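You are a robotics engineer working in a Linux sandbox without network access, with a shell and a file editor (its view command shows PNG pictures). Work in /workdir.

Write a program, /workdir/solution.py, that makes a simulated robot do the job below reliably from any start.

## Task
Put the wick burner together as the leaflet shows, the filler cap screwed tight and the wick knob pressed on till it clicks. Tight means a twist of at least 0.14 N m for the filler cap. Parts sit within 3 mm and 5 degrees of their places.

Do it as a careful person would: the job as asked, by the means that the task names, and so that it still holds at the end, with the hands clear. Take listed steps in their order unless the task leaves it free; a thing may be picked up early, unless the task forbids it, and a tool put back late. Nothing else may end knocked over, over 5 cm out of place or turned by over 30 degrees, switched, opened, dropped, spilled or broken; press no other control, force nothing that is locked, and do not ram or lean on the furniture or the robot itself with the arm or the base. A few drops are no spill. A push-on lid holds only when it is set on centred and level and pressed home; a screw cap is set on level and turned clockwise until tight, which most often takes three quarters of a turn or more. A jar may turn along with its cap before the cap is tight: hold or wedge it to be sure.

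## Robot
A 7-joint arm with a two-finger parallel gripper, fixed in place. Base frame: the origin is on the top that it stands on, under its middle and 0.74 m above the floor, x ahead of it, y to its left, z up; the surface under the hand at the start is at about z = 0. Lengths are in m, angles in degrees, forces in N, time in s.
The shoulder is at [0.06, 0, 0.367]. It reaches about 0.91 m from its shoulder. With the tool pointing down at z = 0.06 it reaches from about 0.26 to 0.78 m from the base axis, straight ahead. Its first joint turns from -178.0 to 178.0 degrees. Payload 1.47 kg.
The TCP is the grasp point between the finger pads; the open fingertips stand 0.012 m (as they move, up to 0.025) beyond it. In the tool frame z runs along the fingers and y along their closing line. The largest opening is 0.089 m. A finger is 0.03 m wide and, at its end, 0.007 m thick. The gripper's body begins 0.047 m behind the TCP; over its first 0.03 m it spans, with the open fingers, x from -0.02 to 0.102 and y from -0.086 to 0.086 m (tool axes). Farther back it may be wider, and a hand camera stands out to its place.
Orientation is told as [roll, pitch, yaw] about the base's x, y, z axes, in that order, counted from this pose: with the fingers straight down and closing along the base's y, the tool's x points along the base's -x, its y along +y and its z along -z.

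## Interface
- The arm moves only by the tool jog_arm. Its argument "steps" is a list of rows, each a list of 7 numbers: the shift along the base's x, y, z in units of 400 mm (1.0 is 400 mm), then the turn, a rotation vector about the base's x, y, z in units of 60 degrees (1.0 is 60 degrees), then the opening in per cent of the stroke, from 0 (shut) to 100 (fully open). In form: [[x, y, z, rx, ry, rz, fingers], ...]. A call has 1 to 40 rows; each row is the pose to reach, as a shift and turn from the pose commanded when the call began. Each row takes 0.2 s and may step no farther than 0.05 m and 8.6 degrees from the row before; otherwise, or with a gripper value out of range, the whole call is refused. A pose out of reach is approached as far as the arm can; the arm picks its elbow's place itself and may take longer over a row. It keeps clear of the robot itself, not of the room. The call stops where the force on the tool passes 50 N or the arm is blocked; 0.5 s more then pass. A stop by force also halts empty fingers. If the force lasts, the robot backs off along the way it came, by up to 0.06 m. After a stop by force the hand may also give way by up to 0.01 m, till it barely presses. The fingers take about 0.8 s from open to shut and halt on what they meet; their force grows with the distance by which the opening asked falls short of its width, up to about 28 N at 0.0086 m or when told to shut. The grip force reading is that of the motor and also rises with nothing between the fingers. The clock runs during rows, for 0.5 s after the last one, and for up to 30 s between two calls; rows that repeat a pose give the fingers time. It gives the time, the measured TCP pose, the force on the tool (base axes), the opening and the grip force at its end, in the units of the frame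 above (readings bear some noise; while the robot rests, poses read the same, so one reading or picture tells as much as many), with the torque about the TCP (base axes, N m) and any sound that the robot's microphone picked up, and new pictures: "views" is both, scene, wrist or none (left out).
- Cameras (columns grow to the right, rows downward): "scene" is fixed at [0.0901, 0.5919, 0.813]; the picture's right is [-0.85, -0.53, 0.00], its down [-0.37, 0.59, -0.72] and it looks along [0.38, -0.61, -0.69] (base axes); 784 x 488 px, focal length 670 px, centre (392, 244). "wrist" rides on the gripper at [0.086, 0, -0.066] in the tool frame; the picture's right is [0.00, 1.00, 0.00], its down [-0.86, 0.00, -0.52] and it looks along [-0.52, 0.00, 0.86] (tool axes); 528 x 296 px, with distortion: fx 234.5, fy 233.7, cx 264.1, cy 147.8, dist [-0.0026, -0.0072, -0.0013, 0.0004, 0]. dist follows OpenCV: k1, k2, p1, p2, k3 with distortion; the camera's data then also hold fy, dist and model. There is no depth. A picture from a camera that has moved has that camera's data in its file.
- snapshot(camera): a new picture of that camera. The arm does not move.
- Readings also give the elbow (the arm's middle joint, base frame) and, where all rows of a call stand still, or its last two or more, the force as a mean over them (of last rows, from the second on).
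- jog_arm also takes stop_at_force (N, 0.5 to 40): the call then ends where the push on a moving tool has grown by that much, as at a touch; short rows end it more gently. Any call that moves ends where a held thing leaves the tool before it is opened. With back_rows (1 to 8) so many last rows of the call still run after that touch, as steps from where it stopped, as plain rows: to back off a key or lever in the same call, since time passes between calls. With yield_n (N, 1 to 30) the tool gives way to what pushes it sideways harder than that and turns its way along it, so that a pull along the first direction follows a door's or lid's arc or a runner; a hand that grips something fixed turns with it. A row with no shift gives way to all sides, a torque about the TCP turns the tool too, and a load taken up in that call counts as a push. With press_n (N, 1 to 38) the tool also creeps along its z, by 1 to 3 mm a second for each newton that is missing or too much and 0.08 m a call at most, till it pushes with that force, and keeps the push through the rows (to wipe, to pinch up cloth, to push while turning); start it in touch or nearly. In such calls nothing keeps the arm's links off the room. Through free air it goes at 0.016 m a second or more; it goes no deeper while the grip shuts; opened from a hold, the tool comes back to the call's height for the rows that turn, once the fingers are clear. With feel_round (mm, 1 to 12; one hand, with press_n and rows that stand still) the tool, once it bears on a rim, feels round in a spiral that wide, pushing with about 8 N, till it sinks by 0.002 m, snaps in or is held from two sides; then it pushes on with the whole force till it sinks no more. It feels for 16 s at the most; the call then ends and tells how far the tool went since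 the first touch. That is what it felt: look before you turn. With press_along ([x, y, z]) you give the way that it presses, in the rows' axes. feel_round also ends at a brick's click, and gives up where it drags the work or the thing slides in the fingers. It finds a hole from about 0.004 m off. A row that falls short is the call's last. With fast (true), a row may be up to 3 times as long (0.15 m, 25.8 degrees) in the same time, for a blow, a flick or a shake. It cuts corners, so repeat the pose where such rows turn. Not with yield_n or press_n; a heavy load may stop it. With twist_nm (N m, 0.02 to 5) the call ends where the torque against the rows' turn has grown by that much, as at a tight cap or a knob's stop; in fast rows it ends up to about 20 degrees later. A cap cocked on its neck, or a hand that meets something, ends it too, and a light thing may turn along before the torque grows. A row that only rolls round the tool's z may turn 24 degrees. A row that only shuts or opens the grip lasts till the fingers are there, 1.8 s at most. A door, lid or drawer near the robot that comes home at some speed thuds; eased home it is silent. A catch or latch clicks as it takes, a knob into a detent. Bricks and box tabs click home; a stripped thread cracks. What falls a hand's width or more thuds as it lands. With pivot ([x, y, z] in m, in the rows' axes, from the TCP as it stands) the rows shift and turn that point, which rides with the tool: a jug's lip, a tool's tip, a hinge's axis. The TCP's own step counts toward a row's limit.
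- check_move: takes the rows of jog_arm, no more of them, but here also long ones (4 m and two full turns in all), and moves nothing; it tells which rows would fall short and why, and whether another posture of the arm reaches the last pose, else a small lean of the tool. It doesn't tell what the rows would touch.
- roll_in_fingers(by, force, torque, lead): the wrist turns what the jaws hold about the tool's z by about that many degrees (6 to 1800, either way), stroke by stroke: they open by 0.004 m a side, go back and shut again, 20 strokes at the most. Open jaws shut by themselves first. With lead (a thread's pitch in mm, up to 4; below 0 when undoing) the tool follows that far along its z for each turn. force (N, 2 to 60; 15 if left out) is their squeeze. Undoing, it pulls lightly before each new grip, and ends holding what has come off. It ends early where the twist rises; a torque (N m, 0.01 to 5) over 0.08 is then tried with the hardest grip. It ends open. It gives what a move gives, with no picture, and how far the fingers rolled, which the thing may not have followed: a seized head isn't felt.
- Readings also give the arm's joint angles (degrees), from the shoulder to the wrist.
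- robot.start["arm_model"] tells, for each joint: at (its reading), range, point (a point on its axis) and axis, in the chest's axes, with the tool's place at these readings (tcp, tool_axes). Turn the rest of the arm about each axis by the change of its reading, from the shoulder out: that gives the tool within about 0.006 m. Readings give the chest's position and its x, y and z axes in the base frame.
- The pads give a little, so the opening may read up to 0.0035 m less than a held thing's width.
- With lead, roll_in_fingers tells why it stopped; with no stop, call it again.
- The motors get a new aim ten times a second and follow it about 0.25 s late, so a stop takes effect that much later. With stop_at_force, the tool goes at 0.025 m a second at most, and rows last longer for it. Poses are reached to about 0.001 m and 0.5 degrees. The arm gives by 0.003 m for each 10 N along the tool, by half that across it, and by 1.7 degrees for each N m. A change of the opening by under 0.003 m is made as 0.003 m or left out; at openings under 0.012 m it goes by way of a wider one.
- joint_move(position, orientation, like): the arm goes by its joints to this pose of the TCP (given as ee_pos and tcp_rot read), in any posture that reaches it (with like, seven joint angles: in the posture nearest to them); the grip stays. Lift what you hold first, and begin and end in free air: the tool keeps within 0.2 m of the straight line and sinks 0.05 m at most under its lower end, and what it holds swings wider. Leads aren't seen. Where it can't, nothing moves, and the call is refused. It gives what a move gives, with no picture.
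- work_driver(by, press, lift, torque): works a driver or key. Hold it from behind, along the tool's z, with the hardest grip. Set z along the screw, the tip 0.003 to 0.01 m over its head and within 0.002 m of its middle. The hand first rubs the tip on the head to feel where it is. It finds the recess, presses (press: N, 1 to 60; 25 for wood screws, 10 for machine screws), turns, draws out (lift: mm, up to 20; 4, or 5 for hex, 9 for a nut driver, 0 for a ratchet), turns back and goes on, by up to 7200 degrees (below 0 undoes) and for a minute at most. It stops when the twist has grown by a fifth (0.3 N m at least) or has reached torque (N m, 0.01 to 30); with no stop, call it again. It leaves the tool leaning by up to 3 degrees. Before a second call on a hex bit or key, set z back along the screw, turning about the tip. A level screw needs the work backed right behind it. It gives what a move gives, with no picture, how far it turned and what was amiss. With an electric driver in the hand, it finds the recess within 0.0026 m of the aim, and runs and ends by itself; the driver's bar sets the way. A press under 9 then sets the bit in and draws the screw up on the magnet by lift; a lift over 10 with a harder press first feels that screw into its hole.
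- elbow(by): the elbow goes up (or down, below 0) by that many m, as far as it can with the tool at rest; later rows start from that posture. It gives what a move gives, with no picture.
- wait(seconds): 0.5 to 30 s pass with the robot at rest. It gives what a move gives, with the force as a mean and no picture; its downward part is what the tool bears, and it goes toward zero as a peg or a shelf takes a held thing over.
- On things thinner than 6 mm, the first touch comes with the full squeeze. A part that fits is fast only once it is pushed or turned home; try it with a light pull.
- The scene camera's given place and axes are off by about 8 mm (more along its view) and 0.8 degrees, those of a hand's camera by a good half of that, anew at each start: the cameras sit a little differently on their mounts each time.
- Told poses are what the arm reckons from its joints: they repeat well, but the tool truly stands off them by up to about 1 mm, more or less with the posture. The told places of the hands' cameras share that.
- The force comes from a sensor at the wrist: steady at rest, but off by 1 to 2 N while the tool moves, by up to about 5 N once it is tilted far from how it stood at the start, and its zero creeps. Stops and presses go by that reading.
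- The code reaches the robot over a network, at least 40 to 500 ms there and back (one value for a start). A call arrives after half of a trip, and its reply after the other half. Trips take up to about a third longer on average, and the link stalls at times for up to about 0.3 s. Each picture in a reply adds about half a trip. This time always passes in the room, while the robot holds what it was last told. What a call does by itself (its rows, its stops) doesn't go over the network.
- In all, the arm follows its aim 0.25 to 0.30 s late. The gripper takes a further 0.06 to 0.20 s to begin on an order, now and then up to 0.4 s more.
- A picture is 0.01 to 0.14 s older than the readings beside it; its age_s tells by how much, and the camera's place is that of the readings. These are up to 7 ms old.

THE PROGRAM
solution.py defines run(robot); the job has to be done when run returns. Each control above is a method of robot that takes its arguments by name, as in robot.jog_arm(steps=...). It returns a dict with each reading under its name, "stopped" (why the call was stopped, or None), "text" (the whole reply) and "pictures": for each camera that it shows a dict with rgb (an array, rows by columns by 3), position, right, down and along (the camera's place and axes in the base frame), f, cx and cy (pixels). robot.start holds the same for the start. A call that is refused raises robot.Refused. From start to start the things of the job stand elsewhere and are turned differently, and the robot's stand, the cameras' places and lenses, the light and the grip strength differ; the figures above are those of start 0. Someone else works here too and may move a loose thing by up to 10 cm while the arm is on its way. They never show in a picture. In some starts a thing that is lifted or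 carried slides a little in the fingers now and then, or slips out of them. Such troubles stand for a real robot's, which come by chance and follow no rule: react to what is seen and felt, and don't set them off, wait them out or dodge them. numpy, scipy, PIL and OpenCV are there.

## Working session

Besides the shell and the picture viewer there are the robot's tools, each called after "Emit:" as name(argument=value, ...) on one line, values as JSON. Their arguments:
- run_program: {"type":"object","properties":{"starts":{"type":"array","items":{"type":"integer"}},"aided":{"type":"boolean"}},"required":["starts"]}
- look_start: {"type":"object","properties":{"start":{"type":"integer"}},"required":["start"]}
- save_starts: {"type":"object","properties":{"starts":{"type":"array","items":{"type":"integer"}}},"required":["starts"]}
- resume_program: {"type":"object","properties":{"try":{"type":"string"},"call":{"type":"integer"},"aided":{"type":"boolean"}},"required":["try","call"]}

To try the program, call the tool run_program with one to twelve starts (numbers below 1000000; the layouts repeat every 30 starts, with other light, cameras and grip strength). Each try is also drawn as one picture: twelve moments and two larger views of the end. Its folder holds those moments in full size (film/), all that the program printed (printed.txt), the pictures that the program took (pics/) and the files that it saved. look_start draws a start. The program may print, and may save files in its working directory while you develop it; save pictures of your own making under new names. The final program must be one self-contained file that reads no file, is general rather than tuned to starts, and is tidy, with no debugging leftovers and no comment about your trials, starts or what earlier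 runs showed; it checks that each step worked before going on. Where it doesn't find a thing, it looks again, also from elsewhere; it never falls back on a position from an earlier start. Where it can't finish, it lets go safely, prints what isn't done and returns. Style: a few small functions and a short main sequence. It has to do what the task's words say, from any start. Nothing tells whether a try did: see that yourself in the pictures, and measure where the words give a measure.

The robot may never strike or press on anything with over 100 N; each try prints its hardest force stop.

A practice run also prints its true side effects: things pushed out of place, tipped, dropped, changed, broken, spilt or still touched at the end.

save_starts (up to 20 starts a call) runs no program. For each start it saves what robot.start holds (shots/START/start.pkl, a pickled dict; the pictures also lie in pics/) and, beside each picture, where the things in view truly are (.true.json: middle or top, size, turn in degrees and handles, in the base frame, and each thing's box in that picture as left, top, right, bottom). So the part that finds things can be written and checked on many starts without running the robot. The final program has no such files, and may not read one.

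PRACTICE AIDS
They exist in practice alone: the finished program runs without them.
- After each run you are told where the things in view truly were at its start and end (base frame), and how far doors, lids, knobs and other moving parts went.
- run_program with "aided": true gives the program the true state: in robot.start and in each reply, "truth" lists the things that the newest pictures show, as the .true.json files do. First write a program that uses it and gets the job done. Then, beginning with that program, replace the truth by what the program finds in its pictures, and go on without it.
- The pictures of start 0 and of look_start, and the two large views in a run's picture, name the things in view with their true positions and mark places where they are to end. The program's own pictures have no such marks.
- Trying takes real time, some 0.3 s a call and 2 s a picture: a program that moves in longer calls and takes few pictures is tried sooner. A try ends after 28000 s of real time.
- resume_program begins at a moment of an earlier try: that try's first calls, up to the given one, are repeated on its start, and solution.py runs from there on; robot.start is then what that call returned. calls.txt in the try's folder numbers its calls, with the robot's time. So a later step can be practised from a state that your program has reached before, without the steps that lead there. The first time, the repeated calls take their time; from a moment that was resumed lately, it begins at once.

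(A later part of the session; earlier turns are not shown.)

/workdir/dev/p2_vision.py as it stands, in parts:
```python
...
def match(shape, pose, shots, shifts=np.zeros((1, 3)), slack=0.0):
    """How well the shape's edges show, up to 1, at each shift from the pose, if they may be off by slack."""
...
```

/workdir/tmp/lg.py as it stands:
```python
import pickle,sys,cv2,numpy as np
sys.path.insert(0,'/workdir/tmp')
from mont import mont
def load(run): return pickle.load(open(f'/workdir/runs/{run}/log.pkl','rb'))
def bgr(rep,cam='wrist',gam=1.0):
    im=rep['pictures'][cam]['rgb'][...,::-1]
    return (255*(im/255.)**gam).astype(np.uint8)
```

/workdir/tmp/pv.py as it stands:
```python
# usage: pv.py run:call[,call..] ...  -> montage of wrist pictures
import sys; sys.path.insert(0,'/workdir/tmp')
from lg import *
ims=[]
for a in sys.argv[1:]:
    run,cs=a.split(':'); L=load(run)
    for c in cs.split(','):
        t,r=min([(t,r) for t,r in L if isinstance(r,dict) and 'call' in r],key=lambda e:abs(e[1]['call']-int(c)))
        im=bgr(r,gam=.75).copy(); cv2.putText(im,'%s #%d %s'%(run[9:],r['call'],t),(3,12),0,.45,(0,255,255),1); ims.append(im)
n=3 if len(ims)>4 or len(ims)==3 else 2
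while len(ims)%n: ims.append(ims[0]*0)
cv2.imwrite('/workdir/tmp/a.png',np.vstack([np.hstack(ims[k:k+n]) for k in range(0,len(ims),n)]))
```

```bash
cd /workdir && python - <<'EOF'
import re,glob,collections,numpy as np
D=collections.defaultdict(list)
for f in sorted(glob.glob('runs/026_*/notes.txt')):
    cur=None; k=0
    for l in open(f):
        if '=====' in l: cur=re.sub(r' \d$','',l.split('===== ')[1].strip()); k=0
        m=re.match(r'#\d+ t\d+ (.*?) (still|sighted|done|look) (\S+) .*true-est \[(.*?)\] tilt \S+ yaw (\S+) \[(.*?)\]',l)
        if m and cur:
            e=np.hypot(*[float(x) for x in m[4].split()][:2]); name=re.sub(r' \d$','',m[1])
            dy=(float(m[5])-90-float(m[6].split()[2])+180)%360-180 if name=='tank' else 0
            if name=='tank' and m[2]=='sighted': k+=1
            D[(cur,name,m[2]+(str(min(k,2)) if m[2]=='sighted' and cur!='wick' else ''))].append((float(m[3]),e,abs(dy)))
for k,v in D.items():
    v=np.array(v); print('%-14s %-14s %-9s n%3d score min %.2f med %.2f | err med %.1f max %.1f | yaw max %.1f'%(*k,len(v),v[:,0].min(),np.median(v[:,0]),np.median(v[:,1]),v[:,1].max(),v[:,2].max()))
EOF
N=$(awk '/===== pan/,/cpu/' runs/026_start94/notes.txt | grep -E "tank (still|sighted)" | cut -d' ' -f1 | tr -d '#' | tr '\n' ',' | sed 's/,$//');  python tmp/pv.py 026_start94:575,578,$(grep "spreader done" runs/026_start94/notes.txt | cut -d' ' -f1 | tr -d '#'),$N
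```

```text
wick           wick holder    still     n 72 score min 0.00 med 0.46 | err med 1.2 max 688.4 | yaw max 0.0
wick           wick           look      n 67 score min 0.45 med 0.57 | err med 1.1 max 1.9 | yaw max 0.0
wick           tank           still     n 66 score min 0.52 med 0.57 | err med 0.9 max 2.0 | yaw max 1.1
wick           tank           sighted   n132 score min 0.51 med 0.68 | err med 0.8 max 2.2 | yaw max 0.8
wick           wick           done      n 66 score min 0.55 med 0.71 | err med 1.1 max 2.4 | yaw max 0.0
filler cap     filler cap     still     n 19 score min -0.03 med 0.73 | err med 2.1 max 29.7 | yaw max 0.0
filler cap     filler cap     look      n 19 score min 0.63 med 0.73 | err med 1.1 max 19.6 | yaw max 0.0
filler cap     tank           still     n 12 score min 0.52 med 0.58 | err med 0.8 max 2.1 | yaw max 1.2
filler cap     tank           sighted1  n 11 score min 0.43 med 0.54 | err med 1.1 max 1.8 | yaw max 0.8
filler cap     tank           sighted2  n 21 score min 0.44 med 0.52 | err med 0.9 max 1.9 | yaw max 0.7
filler cap     filler cap     done      n 10 score min 0.70 med 0.75 | err med 0.6 max 1.4 | yaw max 0.0
wick knob      wick knob      still     n 22 score min 0.01 med 0.60 | err med 1.3 max 102.1 | yaw max 0.0
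wick knob      wick knob      look      n 20 score min 0.37 med 0.47 | err med 1.4 max 3.3 | yaw max 0.0
wick knob      tank           still     n 10 score min 0.56 med 0.59 | err med 1.1 max 1.9 | yaw max 0.6
wick knob      tank           sighted1  n 10 score min 0.51 med 0.54 | err med 0.9 max 1.7 | yaw max 0.8
wick knob      tank           sighted2  n 20 score min 0.48 med 0.53 | err med 1.0 max 1.4 | yaw max 1.3
wick knob      wick knob      done      n 10 score min -0.02 med 0.16 | err med 3.2 max 5.6 | yaw max 0.0
narrow sleeve  narrow sleeve  still     n 12 score min 0.01 med 0.53 | err med 1.3 max 89.5 | yaw max 0.0
narrow sleeve  narrow sleeve  look      n 12 score min 0.47 med 0.54 | err med 1.1 max 2.1 | yaw max 0.0
narrow sleeve  tank           still     n 10 score min 0.31 med 0.35 | err med 1.1 max 2.5 | yaw max 1.5
narrow sleeve  tank           sighted1  n 10 score min 0.57 med 0.59 | err med 1.0 max 1.5 | yaw max 0.8
narrow sleeve  tank           sighted2  n 10 score min 0.55 med 0.60 | err med 0.8 max 1.3 | yaw max 0.7
narrow sleeve  narrow sleeve  done      n 10 score min 0.26 med 0.30 | err med 0.6 max 1.4 | yaw max 0.0
wide sleeve    wide sleeve    still     n 31 score min 0.00 med 0.13 | err med 2606.5 max 2707.9 | yaw max 0.0
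wide sleeve    wide sleeve    look      n 11 score min 0.47 med 0.54 | err med 1.3 max 1.9 | yaw max 0.0
wide sleeve    tank           still     n  9 score min 0.38 med 0.53 | err med 1.4 max 2.1 | yaw max 1.3
wide sleeve    tank           sighted1  n  9 score min 0.46 med 0.52 | err med 0.7 max 1.5 | yaw max 0.8
wide sleeve    tank           sighted2  n  9 score min 0.46 med 0.57 | err med 0.9 max 1.4 | yaw max 0.8
wide sleeve    wide sleeve    done      n  9 score min 0.30 med 0.39 | err med 1.0 max 2.3 | yaw max 0.0
flame spreader flame spreader still     n  9 score min 0.62 med 0.67 | err med 1.9 max 2.9 | yaw max 0.0
flame spreader flame spreader look      n  9 score min 0.59 med 0.67 | err med 1.2 max 2.0 | yaw max 0.0
flame spreader tank           still     n  9 score min 0.40 med 0.49 | err med 1.1 max 1.7 | yaw max 1.9
flame spreader tank           sighted1  n  9 score min 0.38 med 0.54 | err med 0.7 max 1.5 | yaw max 0.8
flame spreader tank           sighted2  n  9 score min 0.34 med 0.51 | err med 0.9 max 1.4 | yaw max 0.7
flame spreader flame spreader done      n  9 score min 0.00 med 0.09 | err med 2.3 max 4.8 | yaw max 0.0
wind shield    wind shield    still     n 13 score min 0.02 med 0.80 | err med 1.4 max 329.1 | yaw max 0.0
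wind shield    wind shield    look      n 11 score min 0.64 med 0.82 | err med 1.2 max 3.8 | yaw max 0.0
wind shield    tank           still     n 11 score min 0.25 med 0.45 | err med 1.4 max 2.7 | yaw max 1.6
wind shield    tank           sighted1  n  9 score min 0.25 med 0.41 | err med 1.0 max 1.3 | yaw max 7.1
wind shield    tank           sighted2  n 10 score min 0.38 med 0.52 | err med 1.2 max 1.7 | yaw max 0.5
wind shield    wind shield    done      n  9 score min 0.78 med 0.81 | err med 1.5 max 1.7 | yaw max 0.0
pan support    pan support    still     n 20 score min 0.28 med 0.58 | err med 6.9 max 18.4 | yaw max 0.0
pan support    pan support    look      n 11 score min 0.39 med 0.44 | err med 5.9 max 12.0 | yaw max 0.0
pan support    tank           still     n  9 score min 0.34 med 0.45 | err med 1.1 max 2.2 | yaw max 1.3
pan support    tank           sighted1  n  9 score min 0.50 med 0.56 | err med 1.0 max 1.6 | yaw max 0.8
pan support    tank           sighted2  n  9 score min 0.36 med 0.42 | err med 0.9 max 1.1 | yaw max 0.8
pan support    pan support    done      n  9 score min 0.38 med 0.42 | err med 7.0 max 8.2 | yaw max 0.0
wick knob      wind shield    still     n  2 score min 0.72 med 0.77 | err med 0.6 max 0.9 | yaw max 0.0
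wick knob      wind shield    look      n  2 score min 0.80 med 0.81 | err med 0.4 max 0.4 | yaw max 0.0
```

View /workdir/tmp/a.png

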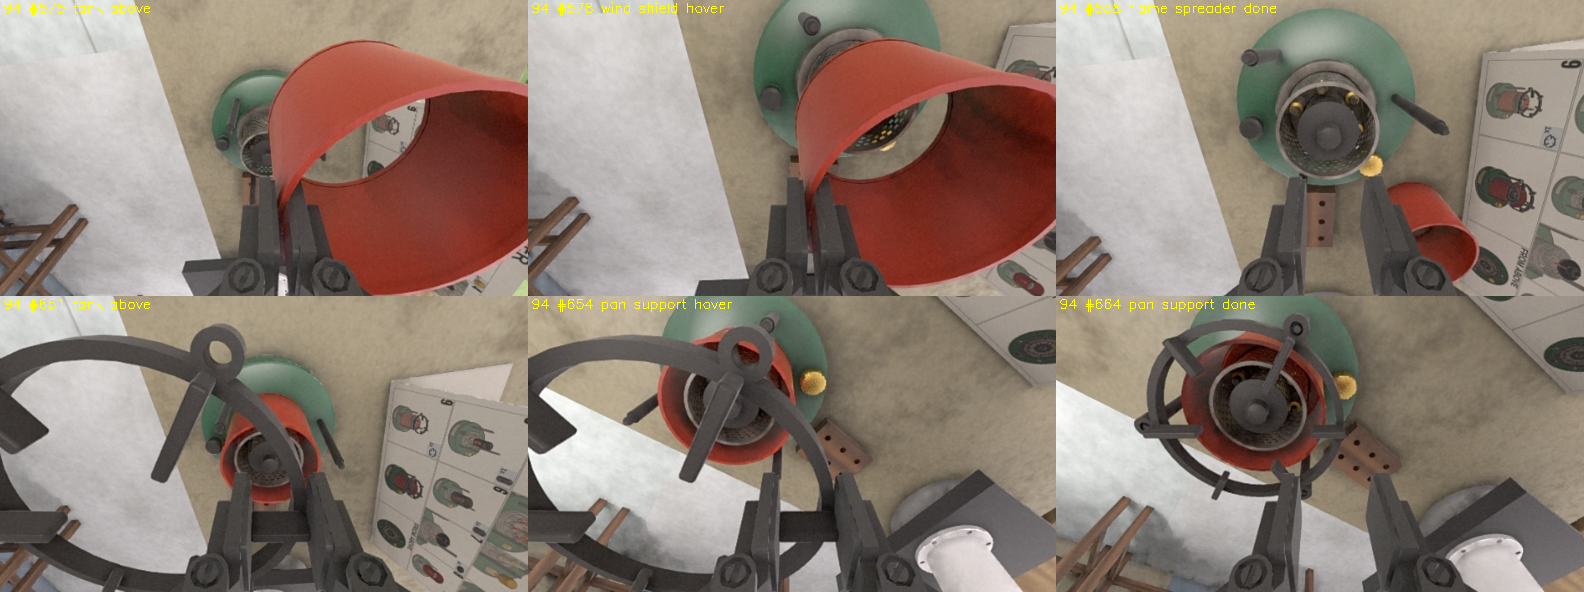

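```bash
cd /workdir && cat build.sh && wc -l dev/* && cat dev/p0_head* dev/p1_shapes* dev/p1b_parts*
```

```text
#!/bin/sh
cd /workdir; cat dev/p0_head.py dev/p1_shapes.py dev/p1b_parts.py dev/p2_vision.py dev/p3_arm.py dev/p4_job.py dev/p5_steps.py dev/devlog.py dev/${1:-main}.py > solution.py; python -m pyflakes solution.py 2>/dev/null; python -c "exec(open('/workdir/solution.py').read())"
   42 dev/base.py
   36 dev/devlog.py
   17 dev/e1.py
   17 dev/e10.py
   14 dev/e11.py
   14 dev/e12.py
   26 dev/e2.py
   40 dev/e3.py
   27 dev/e4.py
   25 dev/e5.py
   18 dev/e6.py
   15 dev/e7.py
   22 dev/e8.py
   10 dev/e9.py
   14 dev/main.py
   64 dev/p0_head.py
   74 dev/p1_shapes.py
   62 dev/p1b_parts.py
  180 dev/p2_vision.py
  217 dev/p3_arm.py
  254 dev/p4_job.py
  271 dev/p5_steps.py
 1459 total
"""Assembles the wick burner in the leaflet's order: wicks, filler cap, knob, sleeves, spreader, shield, pan support.

Lengths are in m and angles in degrees. A pose is [x, y, z, rotation vector] in the base frame, with the
origin at the middle of a part's foot. The hand is aimed by its heading (the way its camera sticks out) and
its lean about the closing line (above 0 the camera rises).
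"""
from collections import namedtuple
from contextlib import suppress
from copy import copy

import cv2
import numpy as np
from scipy.optimize import least_squares
from scipy.spatial.transform import Rotation

UP = np.array([0.0, 0.0, 1.0])


class Trouble(Exception):
    """A step did not work."""


class Blocked(Trouble):
    """There is no way for the hand."""


class Slipped(Trouble):
    """The held part has left the fingers."""


def turn(vector):
    return Rotation.from_rotvec(vector, degrees=True).as_matrix()


def angles(matrix):
    return Rotation.from_matrix(matrix).as_rotvec(degrees=True)


def polar(radius, angle, z=0.0):
    angle = np.radians(angle)
    return np.stack(np.broadcast_arrays(radius * np.cos(angle), radius * np.sin(angle), z), -1)


def bearing(vector):
    return np.degrees(np.arctan2(vector[1], vector[0]))


def wrap(angle, period=360):
    return (angle + period / 2) % period - period / 2


def apart(a, b):
    """Level distance."""
    return np.linalg.norm(np.asarray(a)[..., :2] - np.asarray(b)[..., :2], axis=-1)


def upright(point, yaw=0.0):
    return np.array([*point[:3], 0.0, 0.0, yaw])


def placed(points, pose):
    return np.asarray(points) @ turn(pose[3:]).T + pose[:3]


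# ---------------------------------------------------------------- the things' shapes

# A solid is an upright cylinder or tube. An edge gives, for a place of the eye, points on it with their directions
# along it and outward, and the tone of which its inner side has more. A shape is searched for in steps of pitch and,
# over the period in which it repeats itself, of swing.
Solid = namedtuple("Solid", "r z0 z1 at bore", defaults=(np.zeros(3), 0.0))
Shape = namedtuple("Shape", "solids edges pitch period swing", defaults=(0.004, 1, 1))
LIGHT = np.ones(3) / 3
DARK = -LIGHT
BRASS = np.array([0.5, 0.3, -0.8])
STEEL, IRON = LIGHT / 2 - BRASS, DARK / 4 - BRASS
RED = np.array([1.0, -1.0, 0.0])
GREEN = -RED


def rim(r, z, tone, half=0, at=np.zeros(3)):
    """A level circle; half keeps the part that faces the eye (1) or faces away (-1)."""
    outward = polar(1, np.linspace(0, 360, int(16 + 800 * r), endpoint=False))
    points = at + r * outward + z * UP
    along, tones = np.cross(UP, outward), np.tile(tone, (len(points), 1))

    def edge(eye):
        keep = half * ((eye - points) * outward).sum(1) >= 0
        return points[keep], along[keep], outward[keep], tones[keep]
    return edge


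def line(start, end, outward, tone):
    count = int(3 + 150 * np.linalg.norm(end - start))
    along = (end - start) / np.linalg.norm(end - start)
    return np.linspace(start, end, count), *(np.tile(v, (count, 1)) for v in (along, outward, tone))


def face(start, end, height, tone):
    """An upright face on the right of a line. Its lower edge shows if the eye sees the face, else its upper edge."""
    outward = polar(1, bearing(end - start) - 90)
    lower, upper = (line(start + z * UP, end + z * UP, outward, tone) for z in (0, height))
    return lambda eye: lower if (eye - start) @ outward > 0 else upper


def block(length, width, height, tone):
    corners = np.array([(1, 1, 0), (-1, 1, 0), (-1, -1, 0), (1, -1, 0)]) * [length, width, 0] / 2
    return [face(corners[k - 1], corners[k], height, tone) for k in range(4)]


def flanks(r, z0, z1, tone, at=np.zeros(3)):
    """The two lines that bound an upright cylinder."""
    def edge(eye):
        spread = np.degrees(np.arccos(r / max(r, apart(eye, at))))
        sides = polar(1, bearing(eye - at) + np.array([-spread, spread]))
        lines = [line(at + r * side + z0 * UP, at + r * side + z1 * UP, side, tone) for side in sides]
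        return [np.concatenate(part)[:None if spread else 0] for part in zip(*lines)]
    return edge


def blade(angle, r0, r1):
    """The two faces of an arm of the pan support."""
    ends, beside = polar(np.array([r0, r1]), angle, 0.0147), polar(0.00275, angle - 90)
    return [face(*(ends + beside), 0.0106, DARK), face(*(ends[::-1] - beside), 0.0106, DARK)]


def moved(edge, pose):
    axes = turn(pose[3:])

    def moved_edge(eye):
        points, along, outward, tones = edge((eye - pose[:3]) @ axes)
        return points @ axes.T + pose[:3], along @ axes.T, outward @ axes.T, tones
    return moved_edge


def solids_at(shape, pose):
    return [s._replace(at=placed(s.at, pose) * [1, 1, 0], z0=s.z0 + pose[2], z1=s.z1 + pose[2]) for s in shape.solids]


def sleeve(r, bore, height):
    return Shape([Solid(r, 0, height, bore=bore)],
                 [rim(r, height, STEEL), rim(bore, height, DARK - STEEL), flanks(r, 0.01, height - 0.005, DARK),
                  rim(r, 0, DARK, 1)], 0.003)


TUBES, POSTS = polar(0.033, np.arange(30, 360, 60)), polar(0.082, np.arange(60, 360, 120))
NECK, SPINDLE = polar(0.086, 120), polar(0.086, 0)
DRUM = Shape([Solid(0.1046, 0, 0.0492)],
             [rim(0.1056, 0.0492, GREEN, -1), rim(0.1056, 0, GREEN, 1), flanks(0.1056, 0.005, 0.045, GREEN),
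              rim(0.0564, 0.06, RED)], 0.012)
TANK = Shape(
    [*DRUM.solids, Solid(0.056, 0, 0.0655, bore=0.0464), Solid(0.0182, 0, 0.068),
     Solid(0.0097, 0, 0.0643, NECK), Solid(0.003, 0, 0.07, SPINDLE),
     *(Solid(0.008, 0, 0.08, at) for at in TUBES), *(Solid(0.005, 0, 0.172, at) for at in POSTS)],
    [rim(0.1056, 0.0492, GREEN, -1), rim(0.0564, 0.0655, RED, -1), rim(0.0464, 0.0655, DARK, -1),
     rim(0.0182, 0.068, LIGHT), rim(0.0097, 0.0643, BRASS, -1, NECK), rim(0.0091, 0.0562, BRASS, 0, SPINDLE),
     *(rim(r, 0.08, tone, 0, at) for at in TUBES for r, tone in ((0.008, LIGHT), (0.005, DARK))),
     *(flanks(0.0049, 0.06, 0.155, DARK, at) for at in POSTS)], 0.005, 360, 360)

HOLES = np.array([(x, y, 0.004) for y in (-0.018, 0.018) for x in (-0.036, 0, 0.036)])
HOLDER = Shape([Solid(0.027, 0, 0.021, at * [1, 1, 0]) for at in HOLES],
               block(0.112, 0.076, 0.022, RED), 0.008, 180, 15)

SLOPE = np.array([0.0295, 0, 0.1325, 0, 63.2, 0])
DRAWINGS = [(-0.069, -0.157, 0.023), (0.023, -0.155, 0.025), (0.02, -0.053, 0.025), (0.015, 0.146, 0.027),
            (0.106, -0.154, 0.024), (0.1, -0.026, 0.034), (0.099, 0.126, 0.035)]
SHEET = Shape([], [moved(edge, SLOPE) for edge in block(0.297, 0.42, 0, STEEL)
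                   + [rim(r, 0, DARK, 0, np.array([x, y, 0])) for x, y, r in DRAWINGS]], 0.02, 360, 15)
LEAFLET = Shape([Solid(0.04, 0, z, np.array([0.064 - z / 2, y, 0]))
                 for y in np.linspace(-0.18, 0.18, 10) for z in np.linspace(0.04, 0.26, 6)], [])

WICK = Shape([Solid(0.0068, 0.018, 0.0316), Solid(0.0039, 0.03, 0.042)],
             [rim(0.0068, 0.0316, BRASS, -1), flanks(0.0068, 0.02, 0.0306, BRASS), rim(0.0068, 0.018, BRASS, 1),
              rim(0.0039, 0.0415, LIGHT, -1), flanks(0.0039, 0.034, 0.041, LIGHT)], 0.002)
CAP = Shape([Solid(0.0146, 0, 0.017)],
            [rim(0.0146, 0.017, BRASS, -1), rim(0.0146, 0.001, BRASS, 1), flanks(0.0146, 0.002, 0.015, BRASS)])
KNOB = Shape([Solid(0.0128, 0, 0.018), Solid(0.011, 0, 0.021)],
             [rim(0.0125, 0.0185, IRON, -1), rim(0.0128, 0.003, IRON, 1), flanks(0.0128, 0.008, 0.017, IRON)])
SPREADER = Shape([Solid(0.0271, 0.0052, 0.0088), Solid(0.0105, 0.01, 0.024)],
                 [rim(0.0271, 0.0088, IRON, -1), rim(0.0271, 0.0052, IRON, 1)])
SHIELD = Shape([Solid(0.0619, 0, 0.098, bore=0.0586)],
               [rim(0.0619, 0.098, RED, -1), flanks(0.0613, 0.005, 0.093, RED), rim(0.0619, 0, RED, 1)], 0.008)
SUPPORT = Shape(
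    [Solid(0.0762, 0, 0.0112, bore=0.0698), *(Solid(0.0086, 0, 0.012, at) for at in POSTS)],
    [rim(0.0762, 0.0112, DARK, -1), rim(0.0762, 0, DARK, 1), rim(0.0698, 0.0112, LIGHT, 1), rim(0.0698, 0, LIGHT, -1),
     *(edge for angle in range(0, 360, 60) for edge in blade(angle, 0.041 if angle % 120 else 0.054, 0.066)),
     *(rim(0.0086, 0.012, DARK, -1, at) for at in POSTS)], 0.005, 120, 120)

# A part is gripped with the fingertips at height tip, across its middle or at its wall, which has that radius, in
# any of the directions that are step apart. On the way down to its seat, its foot may come to rest on a ledge.
Part = namedtuple("Part", "name shape tip width wall seat ledge step", defaults=[10])
PARTS = {part.name: part for part in [
    *(Part(f"wick {k + 1}", WICK, 0.020, 0.014, 0, at + 0.06 * UP, 0.08) for k, at in enumerate(TUBES)),
    Part("filler cap", CAP, 0.003, 0.030, 0, NECK + 0.059 * UP, 0.0643),
    Part("wick knob", KNOB, 0.004, 0.026, 0, SPINDLE + 0.059 * UP, 0.07),
    Part("narrow sleeve", sleeve(0.0241, 0.0208, 0.072), 0.052, 0.048, 0, 0.058 * UP, 0.068),
    Part("wide sleeve", sleeve(0.0446, 0.0413, 0.0776), 0.061, 0.006, 0.0416, 0.058 * UP, 0.0655),
    Part("flame spreader", SPREADER, 0.015, 0.021, 0, 0.123 * UP, 0.13),
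    Part("wind shield", SHIELD, 0.081, 0.005, 0.0593, 0.052 * UP, 0.0655),
    Part("pan support", SUPPORT, 0.004, 0.026, 0.0627, 0.16 * UP, 0.172, 120)]}
WICKS = list(PARTS)[:6]
```

```bash
cd /workdir && cat dev/p2_vision* dev/p3_arm*
```

```text
# ---------------------------------------------------------------- seeing

def sample(image, pixels, mode):
    if not pixels.size:
        return np.zeros(pixels.shape[:2] + image.shape[2:])
    return cv2.remap(image, pixels.astype(np.float32), None, mode, borderMode=cv2.BORDER_REPLICATE)


class Shot:
    """A picture with its camera. mount is the camera's true offset: shift and turn in its own axes."""

    def __init__(self, picture, mount=np.zeros(6), masked=()):
        self.data, self.mount = picture, mount
        self.rgb = cv2.GaussianBlur(picture["rgb"].astype(np.float32), (0, 0), 0.6)
        self.free = np.zeros(self.rgb.shape[:2], np.uint8)
        self.free[3:-3, 3:-3] = 1
        for corners in masked:
            self.mask(corners)

    def mask(self, corners):
        hull = cv2.convexHull(np.int32(self.project(corners).round()))
        cv2.fillConvexPoly(self.free, hull, 0)
        cv2.polylines(self.free, [hull], True, 0, 5)

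    def without(self, solids, pose=np.zeros(6)):
        """A copy in which what the solids cover is masked."""
        shot, around = copy(self), np.arange(0, 360, 15)
        shot.free = self.free.copy()
        for s in solids:
            for sector in around[:, None] + [0, 15] if s.bore else [around]:
                corners = np.vstack([polar(r, sector, z) for r in (s.bore, s.r) for z in (s.z0, s.z1)])
                shot.mask(placed(s.at + corners, pose))
        return shot

    def camera(self, mount=None):
        mount = self.mount if mount is None else mount
        axes = np.array([self.data[k] for k in ("right", "down", "along")]).T
        return self.data["position"] + axes @ mount[:3], axes @ turn(mount[3:])

    def project(self, points, mount=None):
        eye, axes = self.camera(mount)
        seen = (points - eye) @ axes
        x, y = np.moveaxis(np.clip(seen[..., :2] / np.maximum(seen[..., 2:], 1e-3), -1.6, 1.6), -1, 0)
        k1, k2, p1, p2, k3 = self.data.get("dist", np.zeros(5))
        r2 = x * x + y * y
        gain = 1 + r2 * (k1 + r2 * (k2 + r2 * k3))
        column = self.data["f"] * (x * gain + 2 * p1 * x * y + p2 * (r2 + 2 * x * x))
        row = self.data.get("fy", self.data["f"]) * (y * gain + p1 * (r2 + 2 * y * y) + 2 * p2 * x * y)
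        return np.stack([column + self.data["cx"], row + self.data["cy"]], -1)

    def colour(self, pixels):
        return sample(self.rgb, pixels, cv2.INTER_LINEAR)

    def hue(self, pixels):
        colour = np.log(self.colour(pixels) + 8)
        return colour - colour.mean(-1, keepdims=True)

    def shows(self, pixels):
        return sample(self.free, pixels, cv2.INTER_NEAREST) > 0

    def covers(self, points):
        """Whether the points lie in the picture or near it."""
        return (np.abs(self.project(points) / self.free.shape[::-1] - 0.5) < 0.68).all(-1)

    def contrast(self, pixels, normals, tones, width):
        """How much more of its tone the inner side of each edge has, from -1 to 1."""
        step = np.log((self.colour(pixels - width * normals) + 8) / (self.colour(pixels + width * normals) + 8))
        return np.tanh((step * tones).sum(-1) / 0.15)


def hidden(points, eye, solids, margin=-3e-4):
    """Which points any of the solids, grown by the margin, hides from the eye."""
    if not solids:
        return np.zeros(len(points), bool)
    r, z0, z1, at, bore = (np.array(values) for values in zip(*solids))
    start, ray = points[:, None] - at, (eye - points)[:, None]
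    low, high = np.sort([(z - start[..., 2]) / ray[..., 2] for z in (z0 - margin, z1 + margin)], 0).clip(0, 1)
    nearest = (-(start * ray)[..., :2].sum(-1) / (ray[..., :2] ** 2).sum(-1)).clip(low, high)
    least, *ends = (apart(start, -along[..., None] * ray) for along in (nearest, low, high))
    return ((high > low) & (least < r + margin) & (np.maximum(*ends) > bore - margin)).any(1)


def outline(shape, pose, shot):
    """The edges that a shot shows of a shape: points in the shape's frame, outward normals in the picture, tones."""
    eye = (shot.camera()[0] - pose[:3]) @ turn(pose[3:])
    points, along, outward, tones = (np.concatenate(part) for part in zip(*(edge(eye) for edge in shape.edges)))
    pixels, ahead, beside = (shot.project(placed(points + 1e-4 * d, pose)) for d in (0, along, outward))
    normals = (ahead - pixels)[:, ::-1] * [1, -1]
    normals *= np.sign(((beside - pixels) * normals).sum(1, keepdims=True))
    normals /= np.linalg.norm(normals, axis=1, keepdims=True) + 1e-12
    clear = ~hidden(points + 0.001 * (eye - points) / np.linalg.norm(eye), eye, shape.solids)
    return points[clear], normals[clear], tones[clear]


def match(shape, pose, shots, shifts=np.zeros((1, 3)), slack=0.0):
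    """How well the shape's edges show, up to 1, at each shift from the pose, if they may be off by slack."""
    total, weight = np.zeros((2, len(shifts)))
    for shot in shots:
        if shot.covers(pose[:3] + shifts).any():
            points, normals, tones = outline(shape, pose, shot)
            pixels = shot.project(placed(points, pose) + shifts[:, None])
            shown = shot.shows(pixels) / max(len(points), 1)
            width = 1.2 + slack * shot.data["f"] / np.linalg.norm(shot.camera()[0] - pose[:3])
            total += (shot.contrast(pixels, normals, tones, width) * shown).sum(1)
            weight += shown.sum(1)
    return total / (weight + 0.2)


def search(shape, shots, middle, span, step, yaws, merit=lambda places: 1):
    """Upright poses within span of middle at which the shape shows well, the best first. merit weighs places."""
    def grid(count, pitch):
        ticks = (np.arange(count) - (count - 1) / 2) * pitch
        return np.array([(x, y, 0) for x in ticks for y in ticks])

    tiles = int(np.ceil(span / min(15 * step, 0.1)))
    count = int(np.ceil(2 * span / step / tiles))
    shifts, found = grid(count, step), []
    for tile in middle[:3] + grid(tiles, count * step):
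        weights = merit(tile + shifts)
        for yaw in yaws if np.max(weights) > 0.3 else ():
            scores = weights * match(shape, upright(tile, yaw), shots, shifts, 0.4 * step)
            found.append((scores.max(), upright(tile + shifts[scores.argmax()], yaw)))
    return [pose for _, pose in sorted(found, key=lambda entry: -entry[0])]


def trace(shape, pose, shot, reach):
    """Pairs points of the shape's outline with the nearest fitting edge pixels within reach."""
    points, normals, tones = outline(shape, pose, shot)
    offsets = np.arange(-reach, reach + 0.1, 0.25)
    across = normals[:, None]
    pixels = shot.project(placed(points, pose))[:, None] + offsets[:, None] * across
    slope = np.linalg.norm(shot.colour(pixels - 0.6 * across) - shot.colour(pixels + 0.6 * across), axis=-1)
    peak = (slope[:, 1:-1] >= slope[:, :-2]) & (slope[:, 1:-1] > slope[:, 2:])
    fitting = shot.contrast(pixels, across, tones[:, None], 1.0) > 0.25
    merit = (slope * fitting * shot.shows(pixels) / (1 + (offsets / reach) ** 2))[:, 1:-1] * peak
    each, best = np.arange(len(points)), merit.argmax(1) + 1
    before, top, after = (slope[each, best + k] for k in (-1, 0, 1))
    nudge = 0.125 * (after - before) / np.maximum(2 * top - before - after, 1e-6)
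    good = merit.max(1) > 3
    return points[good], normals[good], (pixels[each, best] + nudge[:, None] * normals)[good]


def refine(shape, pose, shots, freedom, reaches=(4, 2.5, 1.5, 1.5)):
    """Fits the pose to the pictures. Each row of freedom is a way in which it may differ, at its likely size."""
    def changed(x):
        change = x @ freedom
        return np.r_[pose[:3] + change[:3], angles(turn(change[3:]) @ turn(pose[3:]))]

    def misfit(x):
        return np.concatenate([((shot.project(placed(points, changed(x))) - pixels) * normals).sum(1)
                               for shot, (points, normals, pixels) in zip(shots, pairs)] + [0.5 * x])

    x = np.zeros(len(freedom))
    for reach in reaches:
        pairs = [trace(shape, changed(x), shot, reach) for shot in shots]
        x = least_squares(misfit, x, loss="soft_l1", f_scale=0.2 * reach, xtol=1e-4).x
    return changed(x)


LEVEL = np.diag([0.01, 0.01, 0, 0, 0, 5])[[0, 1, 5]]
LOOSE = np.diag([0.01, 0.01, 0.01, 2, 2, 5])


def spot(shape, shots, near, span, swing=0):
    """The match and the upright pose of a shape whose pose is nearly known."""
    yaws = near[5] + 4 * np.arange(-int(swing / 4), int(swing / 4) + 1)
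    pose = refine(shape, search(shape, shots, near, span, 0.002, yaws)[0], shots, LEVEL)
    return match(shape, pose, shots)[0], pose


def find(shape, shots, near, span, merit=lambda places: 1, swing=180):
    """The match and the upright pose of a shape within span of a place and within swing of its turn."""
    turns = wrap(np.arange(0, shape.period, shape.swing), shape.period)
    yaws = near[5] + turns[np.abs(turns) <= swing]
    found = [spot(shape, shots, pose, shape.pitch, min(swing, 0.6 * shape.swing))
             for pose in search(shape, shots, near, span, shape.pitch, yaws, merit)[:4]]
    return max([(score * np.max(merit(pose[None, :3])), pose) for score, pose in found],
               key=lambda entry: entry[0], default=(0, near))


# ---------------------------------------------------------------- the arm

STROKE = 0.089
HIGH = 0.30
SHOULDER = np.array([0.06, 0.0, 0.367])
PLINTH = Solid(0.07, 0, 0.3, SHOULDER * [1, 1, 0])
LENS, GAZE = np.array([0.086, 0.0, -0.066]), np.array([-0.423, 0.0, 0.906])
# Boxes (low corner, high corner) in the tool frame round the camera, its bracket, the palm, its plug and the wrist.
BODY = [([0.066, -0.018, -0.092], [0.104, 0.018, -0.046]), ([0.030, -0.010, -0.135], [0.080, 0.010, -0.070]),
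        ([-0.030, -0.058, -0.170], [0.030, 0.058, -0.062]), ([-0.062, -0.020, -0.170], [0.042, 0.020, -0.080]),
        ([-0.055, -0.055, -0.330], [0.055, 0.055, -0.170])]


def attitude(heading, lean=0.0):
    """The tool's axes, as columns."""
    return turn(heading * UP) @ np.diag([1.0, -1.0, -1.0]) @ turn([0, lean, 0])


def heading_of(axes):
    return bearing(axes[:, 1]) + 90


def lean_of(axes):
    return np.degrees(np.arccos(min(1, -axes[2, 2])))


def way_up(axes):
    """The hand's way out for each unit of height: straight up, and backwards too if it leans far."""
    return UP - axes[:, 2] * [1, 1, 0] * (lean_of(axes) > 20)


def outward_of(tcp, axes):
    """The bearing of the wrist from the shoulder."""
    return bearing(tcp - 0.27 * axes[:, 2] - SHOULDER)


def twist_of(tcp, axes):
    """About how far the last joint is from its mid range."""
    return wrap(heading_of(axes) - outward_of(tcp, axes))


def posture(tcp, axes):
    """The bends of the shoulder, the elbow and the wrist at a hand pose, elbow on top, and points along the forearm."""
    side = polar(1, outward_of(tcp, axes) + 90)
    offset = np.cross(axes[:, 2], side)
    wrist = tcp - 0.247 * axes[:, 2] - 0.076 * offset / np.linalg.norm(offset) - SHOULDER
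    span = np.linalg.norm(wrist)
    cosines = [wrist[2] / span, (span ** 2 - 0.0347) / (0.5954 * span), (span ** 2 - 0.212) / 0.2091]
    slope, rise, bend = np.degrees(np.arccos(np.clip(cosines, -1, 1)))
    shoulder, elbow = slope - rise - 10.2, bend + 23
    along = turn((shoulder + elbow) * side) @ UP
    forearm = [wrist - back * along - out * side for back in np.arange(0, 0.35, 0.02) for out in (0, 0.055 * (back < 0.11))]
    return (shoulder, elbow, np.degrees(np.arccos(along @ axes[:, 2]))), SHOULDER + forearm


def summit(tcp, axes, height):
    """The pose at a height above a hand pose, drawn in as far as the arm's reach asks."""
    top = tcp + max(height - tcp[2], 0) * way_up(axes)
    while top[2] > tcp[2] and posture(top, axes)[0][1] < 45:
        top -= polar(0.01, outward_of(top, axes))
    return top, axes


def fingertip(gap):
    """How far the fingers reach beyond the TCP."""
    return np.sqrt(0.055 ** 2 - (gap / 2 - 0.009) ** 2) - 0.030


def finger_boxes(gap):
    """Boxes round both fingers and their links."""
    tip, y = fingertip(gap), gap / 2
    one = [([-0.015, y, tip - 0.018], [0.015, y + 0.007, tip]),
           ([-0.016, y, tip - 0.038], [0.016, y + 0.013, tip - 0.018]),
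           ([-0.017, y, tip - 0.052], [0.017, y + 0.028, tip - 0.038]),
           ([-0.020, y, -0.085], [0.020, y + 0.040, tip - 0.052])]
    return [np.array(box) * [1, way, 1] for box in one for way in (1, -1)]


def box_points(box, pitch):
    """Points on a box's faces."""
    ticks = [np.linspace(a, b, 2 + int(abs(b - a) / pitch)) for a, b in zip(*box)]
    points = np.stack(np.meshgrid(*ticks), -1).reshape(-1, 3)
    return points[(points[:, None] == box).any((1, 2))]


def facing(point, heading, lean, distance):
    """The hand pose from which the camera has a point in clear view above the fingers."""
    axes = attitude(heading, lean)
    return point - axes @ (LENS + distance * GAZE), axes


def in_hand(tcp, axes, pose):
    """A pose in the tool frame."""
    return np.r_[(pose[:3] - tcp) @ axes, angles(axes.T @ turn(pose[3:]))]


def hand_for(hold, pose):
    """The hand pose that puts what it holds at a pose."""
    axes = turn(pose[3:]) @ turn(hold[3:]).T
    return pose[:3] - axes @ hold[:3], axes


class Arm:
    """The robot with its latest readings. hold is the pose in the tool frame of the part that it holds."""

    def __init__(self, robot):
        self.robot, self.reply, self.opening = robot, robot.start, 0.0
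        self.mount, self.part, self.hold, self.tried = np.zeros(6), None, None, []

    @property
    def tcp(self):
        return np.array(self.reply["ee_pos"])

    @property
    def axes(self):
        return Rotation.from_euler("xyz", self.reply["tcp_rot"], degrees=True).as_matrix() @ np.diag([-1, 1, -1])

    @property
    def carried(self):
        """The pose of the held part."""
        return np.r_[self.tcp + self.axes @ self.hold[:3], angles(self.axes @ turn(self.hold[3:]))]

    @property
    def high(self):
        """The height at which the hand and what it holds pass over everything."""
        return HIGH + (np.linalg.norm(self.hold[[0, 2]]) if self.part else 0)

    def path(self, stops, pace, sweep=8.0):
        """Poses through the stops, on arcs round the shoulder, spinning the way round that the last joint allows."""
        tcp, axes, joint, poses = self.tcp, self.axes, self.reply["joint angles"][6], []
        twist = wrap(twist_of(tcp, axes) + joint) - joint
        for end, end_axes in stops:
            swing = wrap(outward_of(end, end_axes) - outward_of(tcp, axes))
            spin = twist_of(end, end_axes) - twist
            spin = wrap(spin) if abs(wrap(spin)) < 20 else spin
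            shift = turn(-swing * UP) @ (end - SHOULDER) - (tcp - SHOULDER)
            tilt = angles((turn((swing + spin) * UP) @ axes).T @ end_axes)
            length = np.linalg.norm(shift) + np.radians(abs(swing)) * apart([tcp, end], SHOULDER).max()
            count = int(max(length / pace, (max(abs(spin), abs(swing + spin)) + np.linalg.norm(tilt)) / sweep)) + 1
            poses += [(SHOULDER + turn(s * swing * UP) @ (tcp - SHOULDER + s * shift),
                       turn(s * (swing + spin) * UP) @ axes @ turn(s * tilt)) for s in np.arange(1, count + 1) / count]
            tcp, axes, twist = end, end_axes, twist + spin
        return poses

    def rows(self, poses):
        opening = 100 * self.opening / STROKE
        return [[*((tcp - self.tcp) / 0.4).tolist(), *(angles(axes @ self.axes.T) / 60).tolist(), opening]
                for tcp, axes in poses]

    def reaches(self, stops):
        text = self.robot.check_move(steps=self.rows(self.path(stops, 0.2, 45)))["text"]
        if "every row is in reach" not in text: note("   ?", text[18:110].replace("\n", " ")) #DBG
        return "every row is in reach" in text

    def jog(self, poses, **feel):
        """Tells whether the hand got through the poses. Only a move that feels its way may be stopped."""
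        self.reply = self.robot.jog_arm(steps=self.rows(poses), **feel)
        if self.part and self.reply["finger_gap"] < max(self.part.width - 0.006, 0.0012):
            raise Slipped(f"the {self.part.name} slipped out of the fingers")
        if self.reply["stopped"] and not feel:
            raise Trouble(self.reply["stopped"])
        return not self.reply["stopped"] and "out of reach" not in self.reply["text"]

    def follow(self, stops, pace=0.035, rest=0, **feel):
        poses = self.path(stops, pace)
        poses += poses[-1:] * rest
        count = 40 if pace < 0.01 else 18
        return all(self.jog(poses[k:k + count], **feel) for k in range(0, len(poses), count))

    def move(self, tcp, axes=None, **options):
        return self.follow([(tcp, self.axes if axes is None else axes)], **options)

    def touch(self, tcp, axes, pace=0.004):
        """Feels its way to a pose, trying again after each stop until it gets no farther."""
        before = np.inf
        while np.linalg.norm(self.tcp - before) > 0.001:
            before = self.tcp
            if self.move(tcp, axes, pace=pace, rest=1, stop_at_force=4):
                return True
        return False

    def stay(self, **feel):
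        self.jog([(self.tcp, self.axes)] * 3, **feel)

    def route(self, tcp, axes):
        """Stops that lead to a pose over the top of everything."""
        return [summit(self.tcp, self.axes, self.high), summit(tcp, axes, self.high), (tcp, axes)]

    def travel(self, tcp, axes):
        return self.follow(self.route(tcp, axes), rest=1)

    def home(self, outward):
        """Rises and takes up an easy posture, with the elbow on top."""
        tcp, axes = SHOULDER * [1, 1, 0] + polar(0.42, outward, self.high + 0.06), attitude(outward)
        if not self.travel(tcp, axes) or np.abs(self.reply["joint angles"][2::2]).max() > 15:
            orientation = Rotation.from_matrix(axes @ np.diag([-1, 1, -1])).as_euler("xyz", degrees=True)
            with suppress(self.robot.Refused):
                self.reply = self.robot.joint_move(position=tcp.tolist(), orientation=orientation.tolist(),
                                                   like=[float(outward), 0, 0, 115, 0, 65, 0])
            if np.abs(self.reply["joint angles"][2::2]).max() > 15: note("home failed", self.reply["joint angles"]) #DBG

    def set_opening(self, opening):
        self.part, self.opening = None, opening
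        self.stay()

    def shot(self, whole=False):
        """A picture from the hand camera, with the fingers masked and, unless whole, what they hold."""
        picture = self.robot.snapshot(camera="wrist")["pictures"]["wrist"]
        fingers = [self.tcp + box_points(box, 1) @ self.axes.T for box in finger_boxes(self.reply["finger_gap"])]
        shot = Shot(picture, self.mount, fingers)
        return shot.without(self.part.shape.solids, self.carried) if self.part and not whole else shot

    def view(self, tcp, axes):
        self.travel(tcp, axes)
        return self.shot()
```

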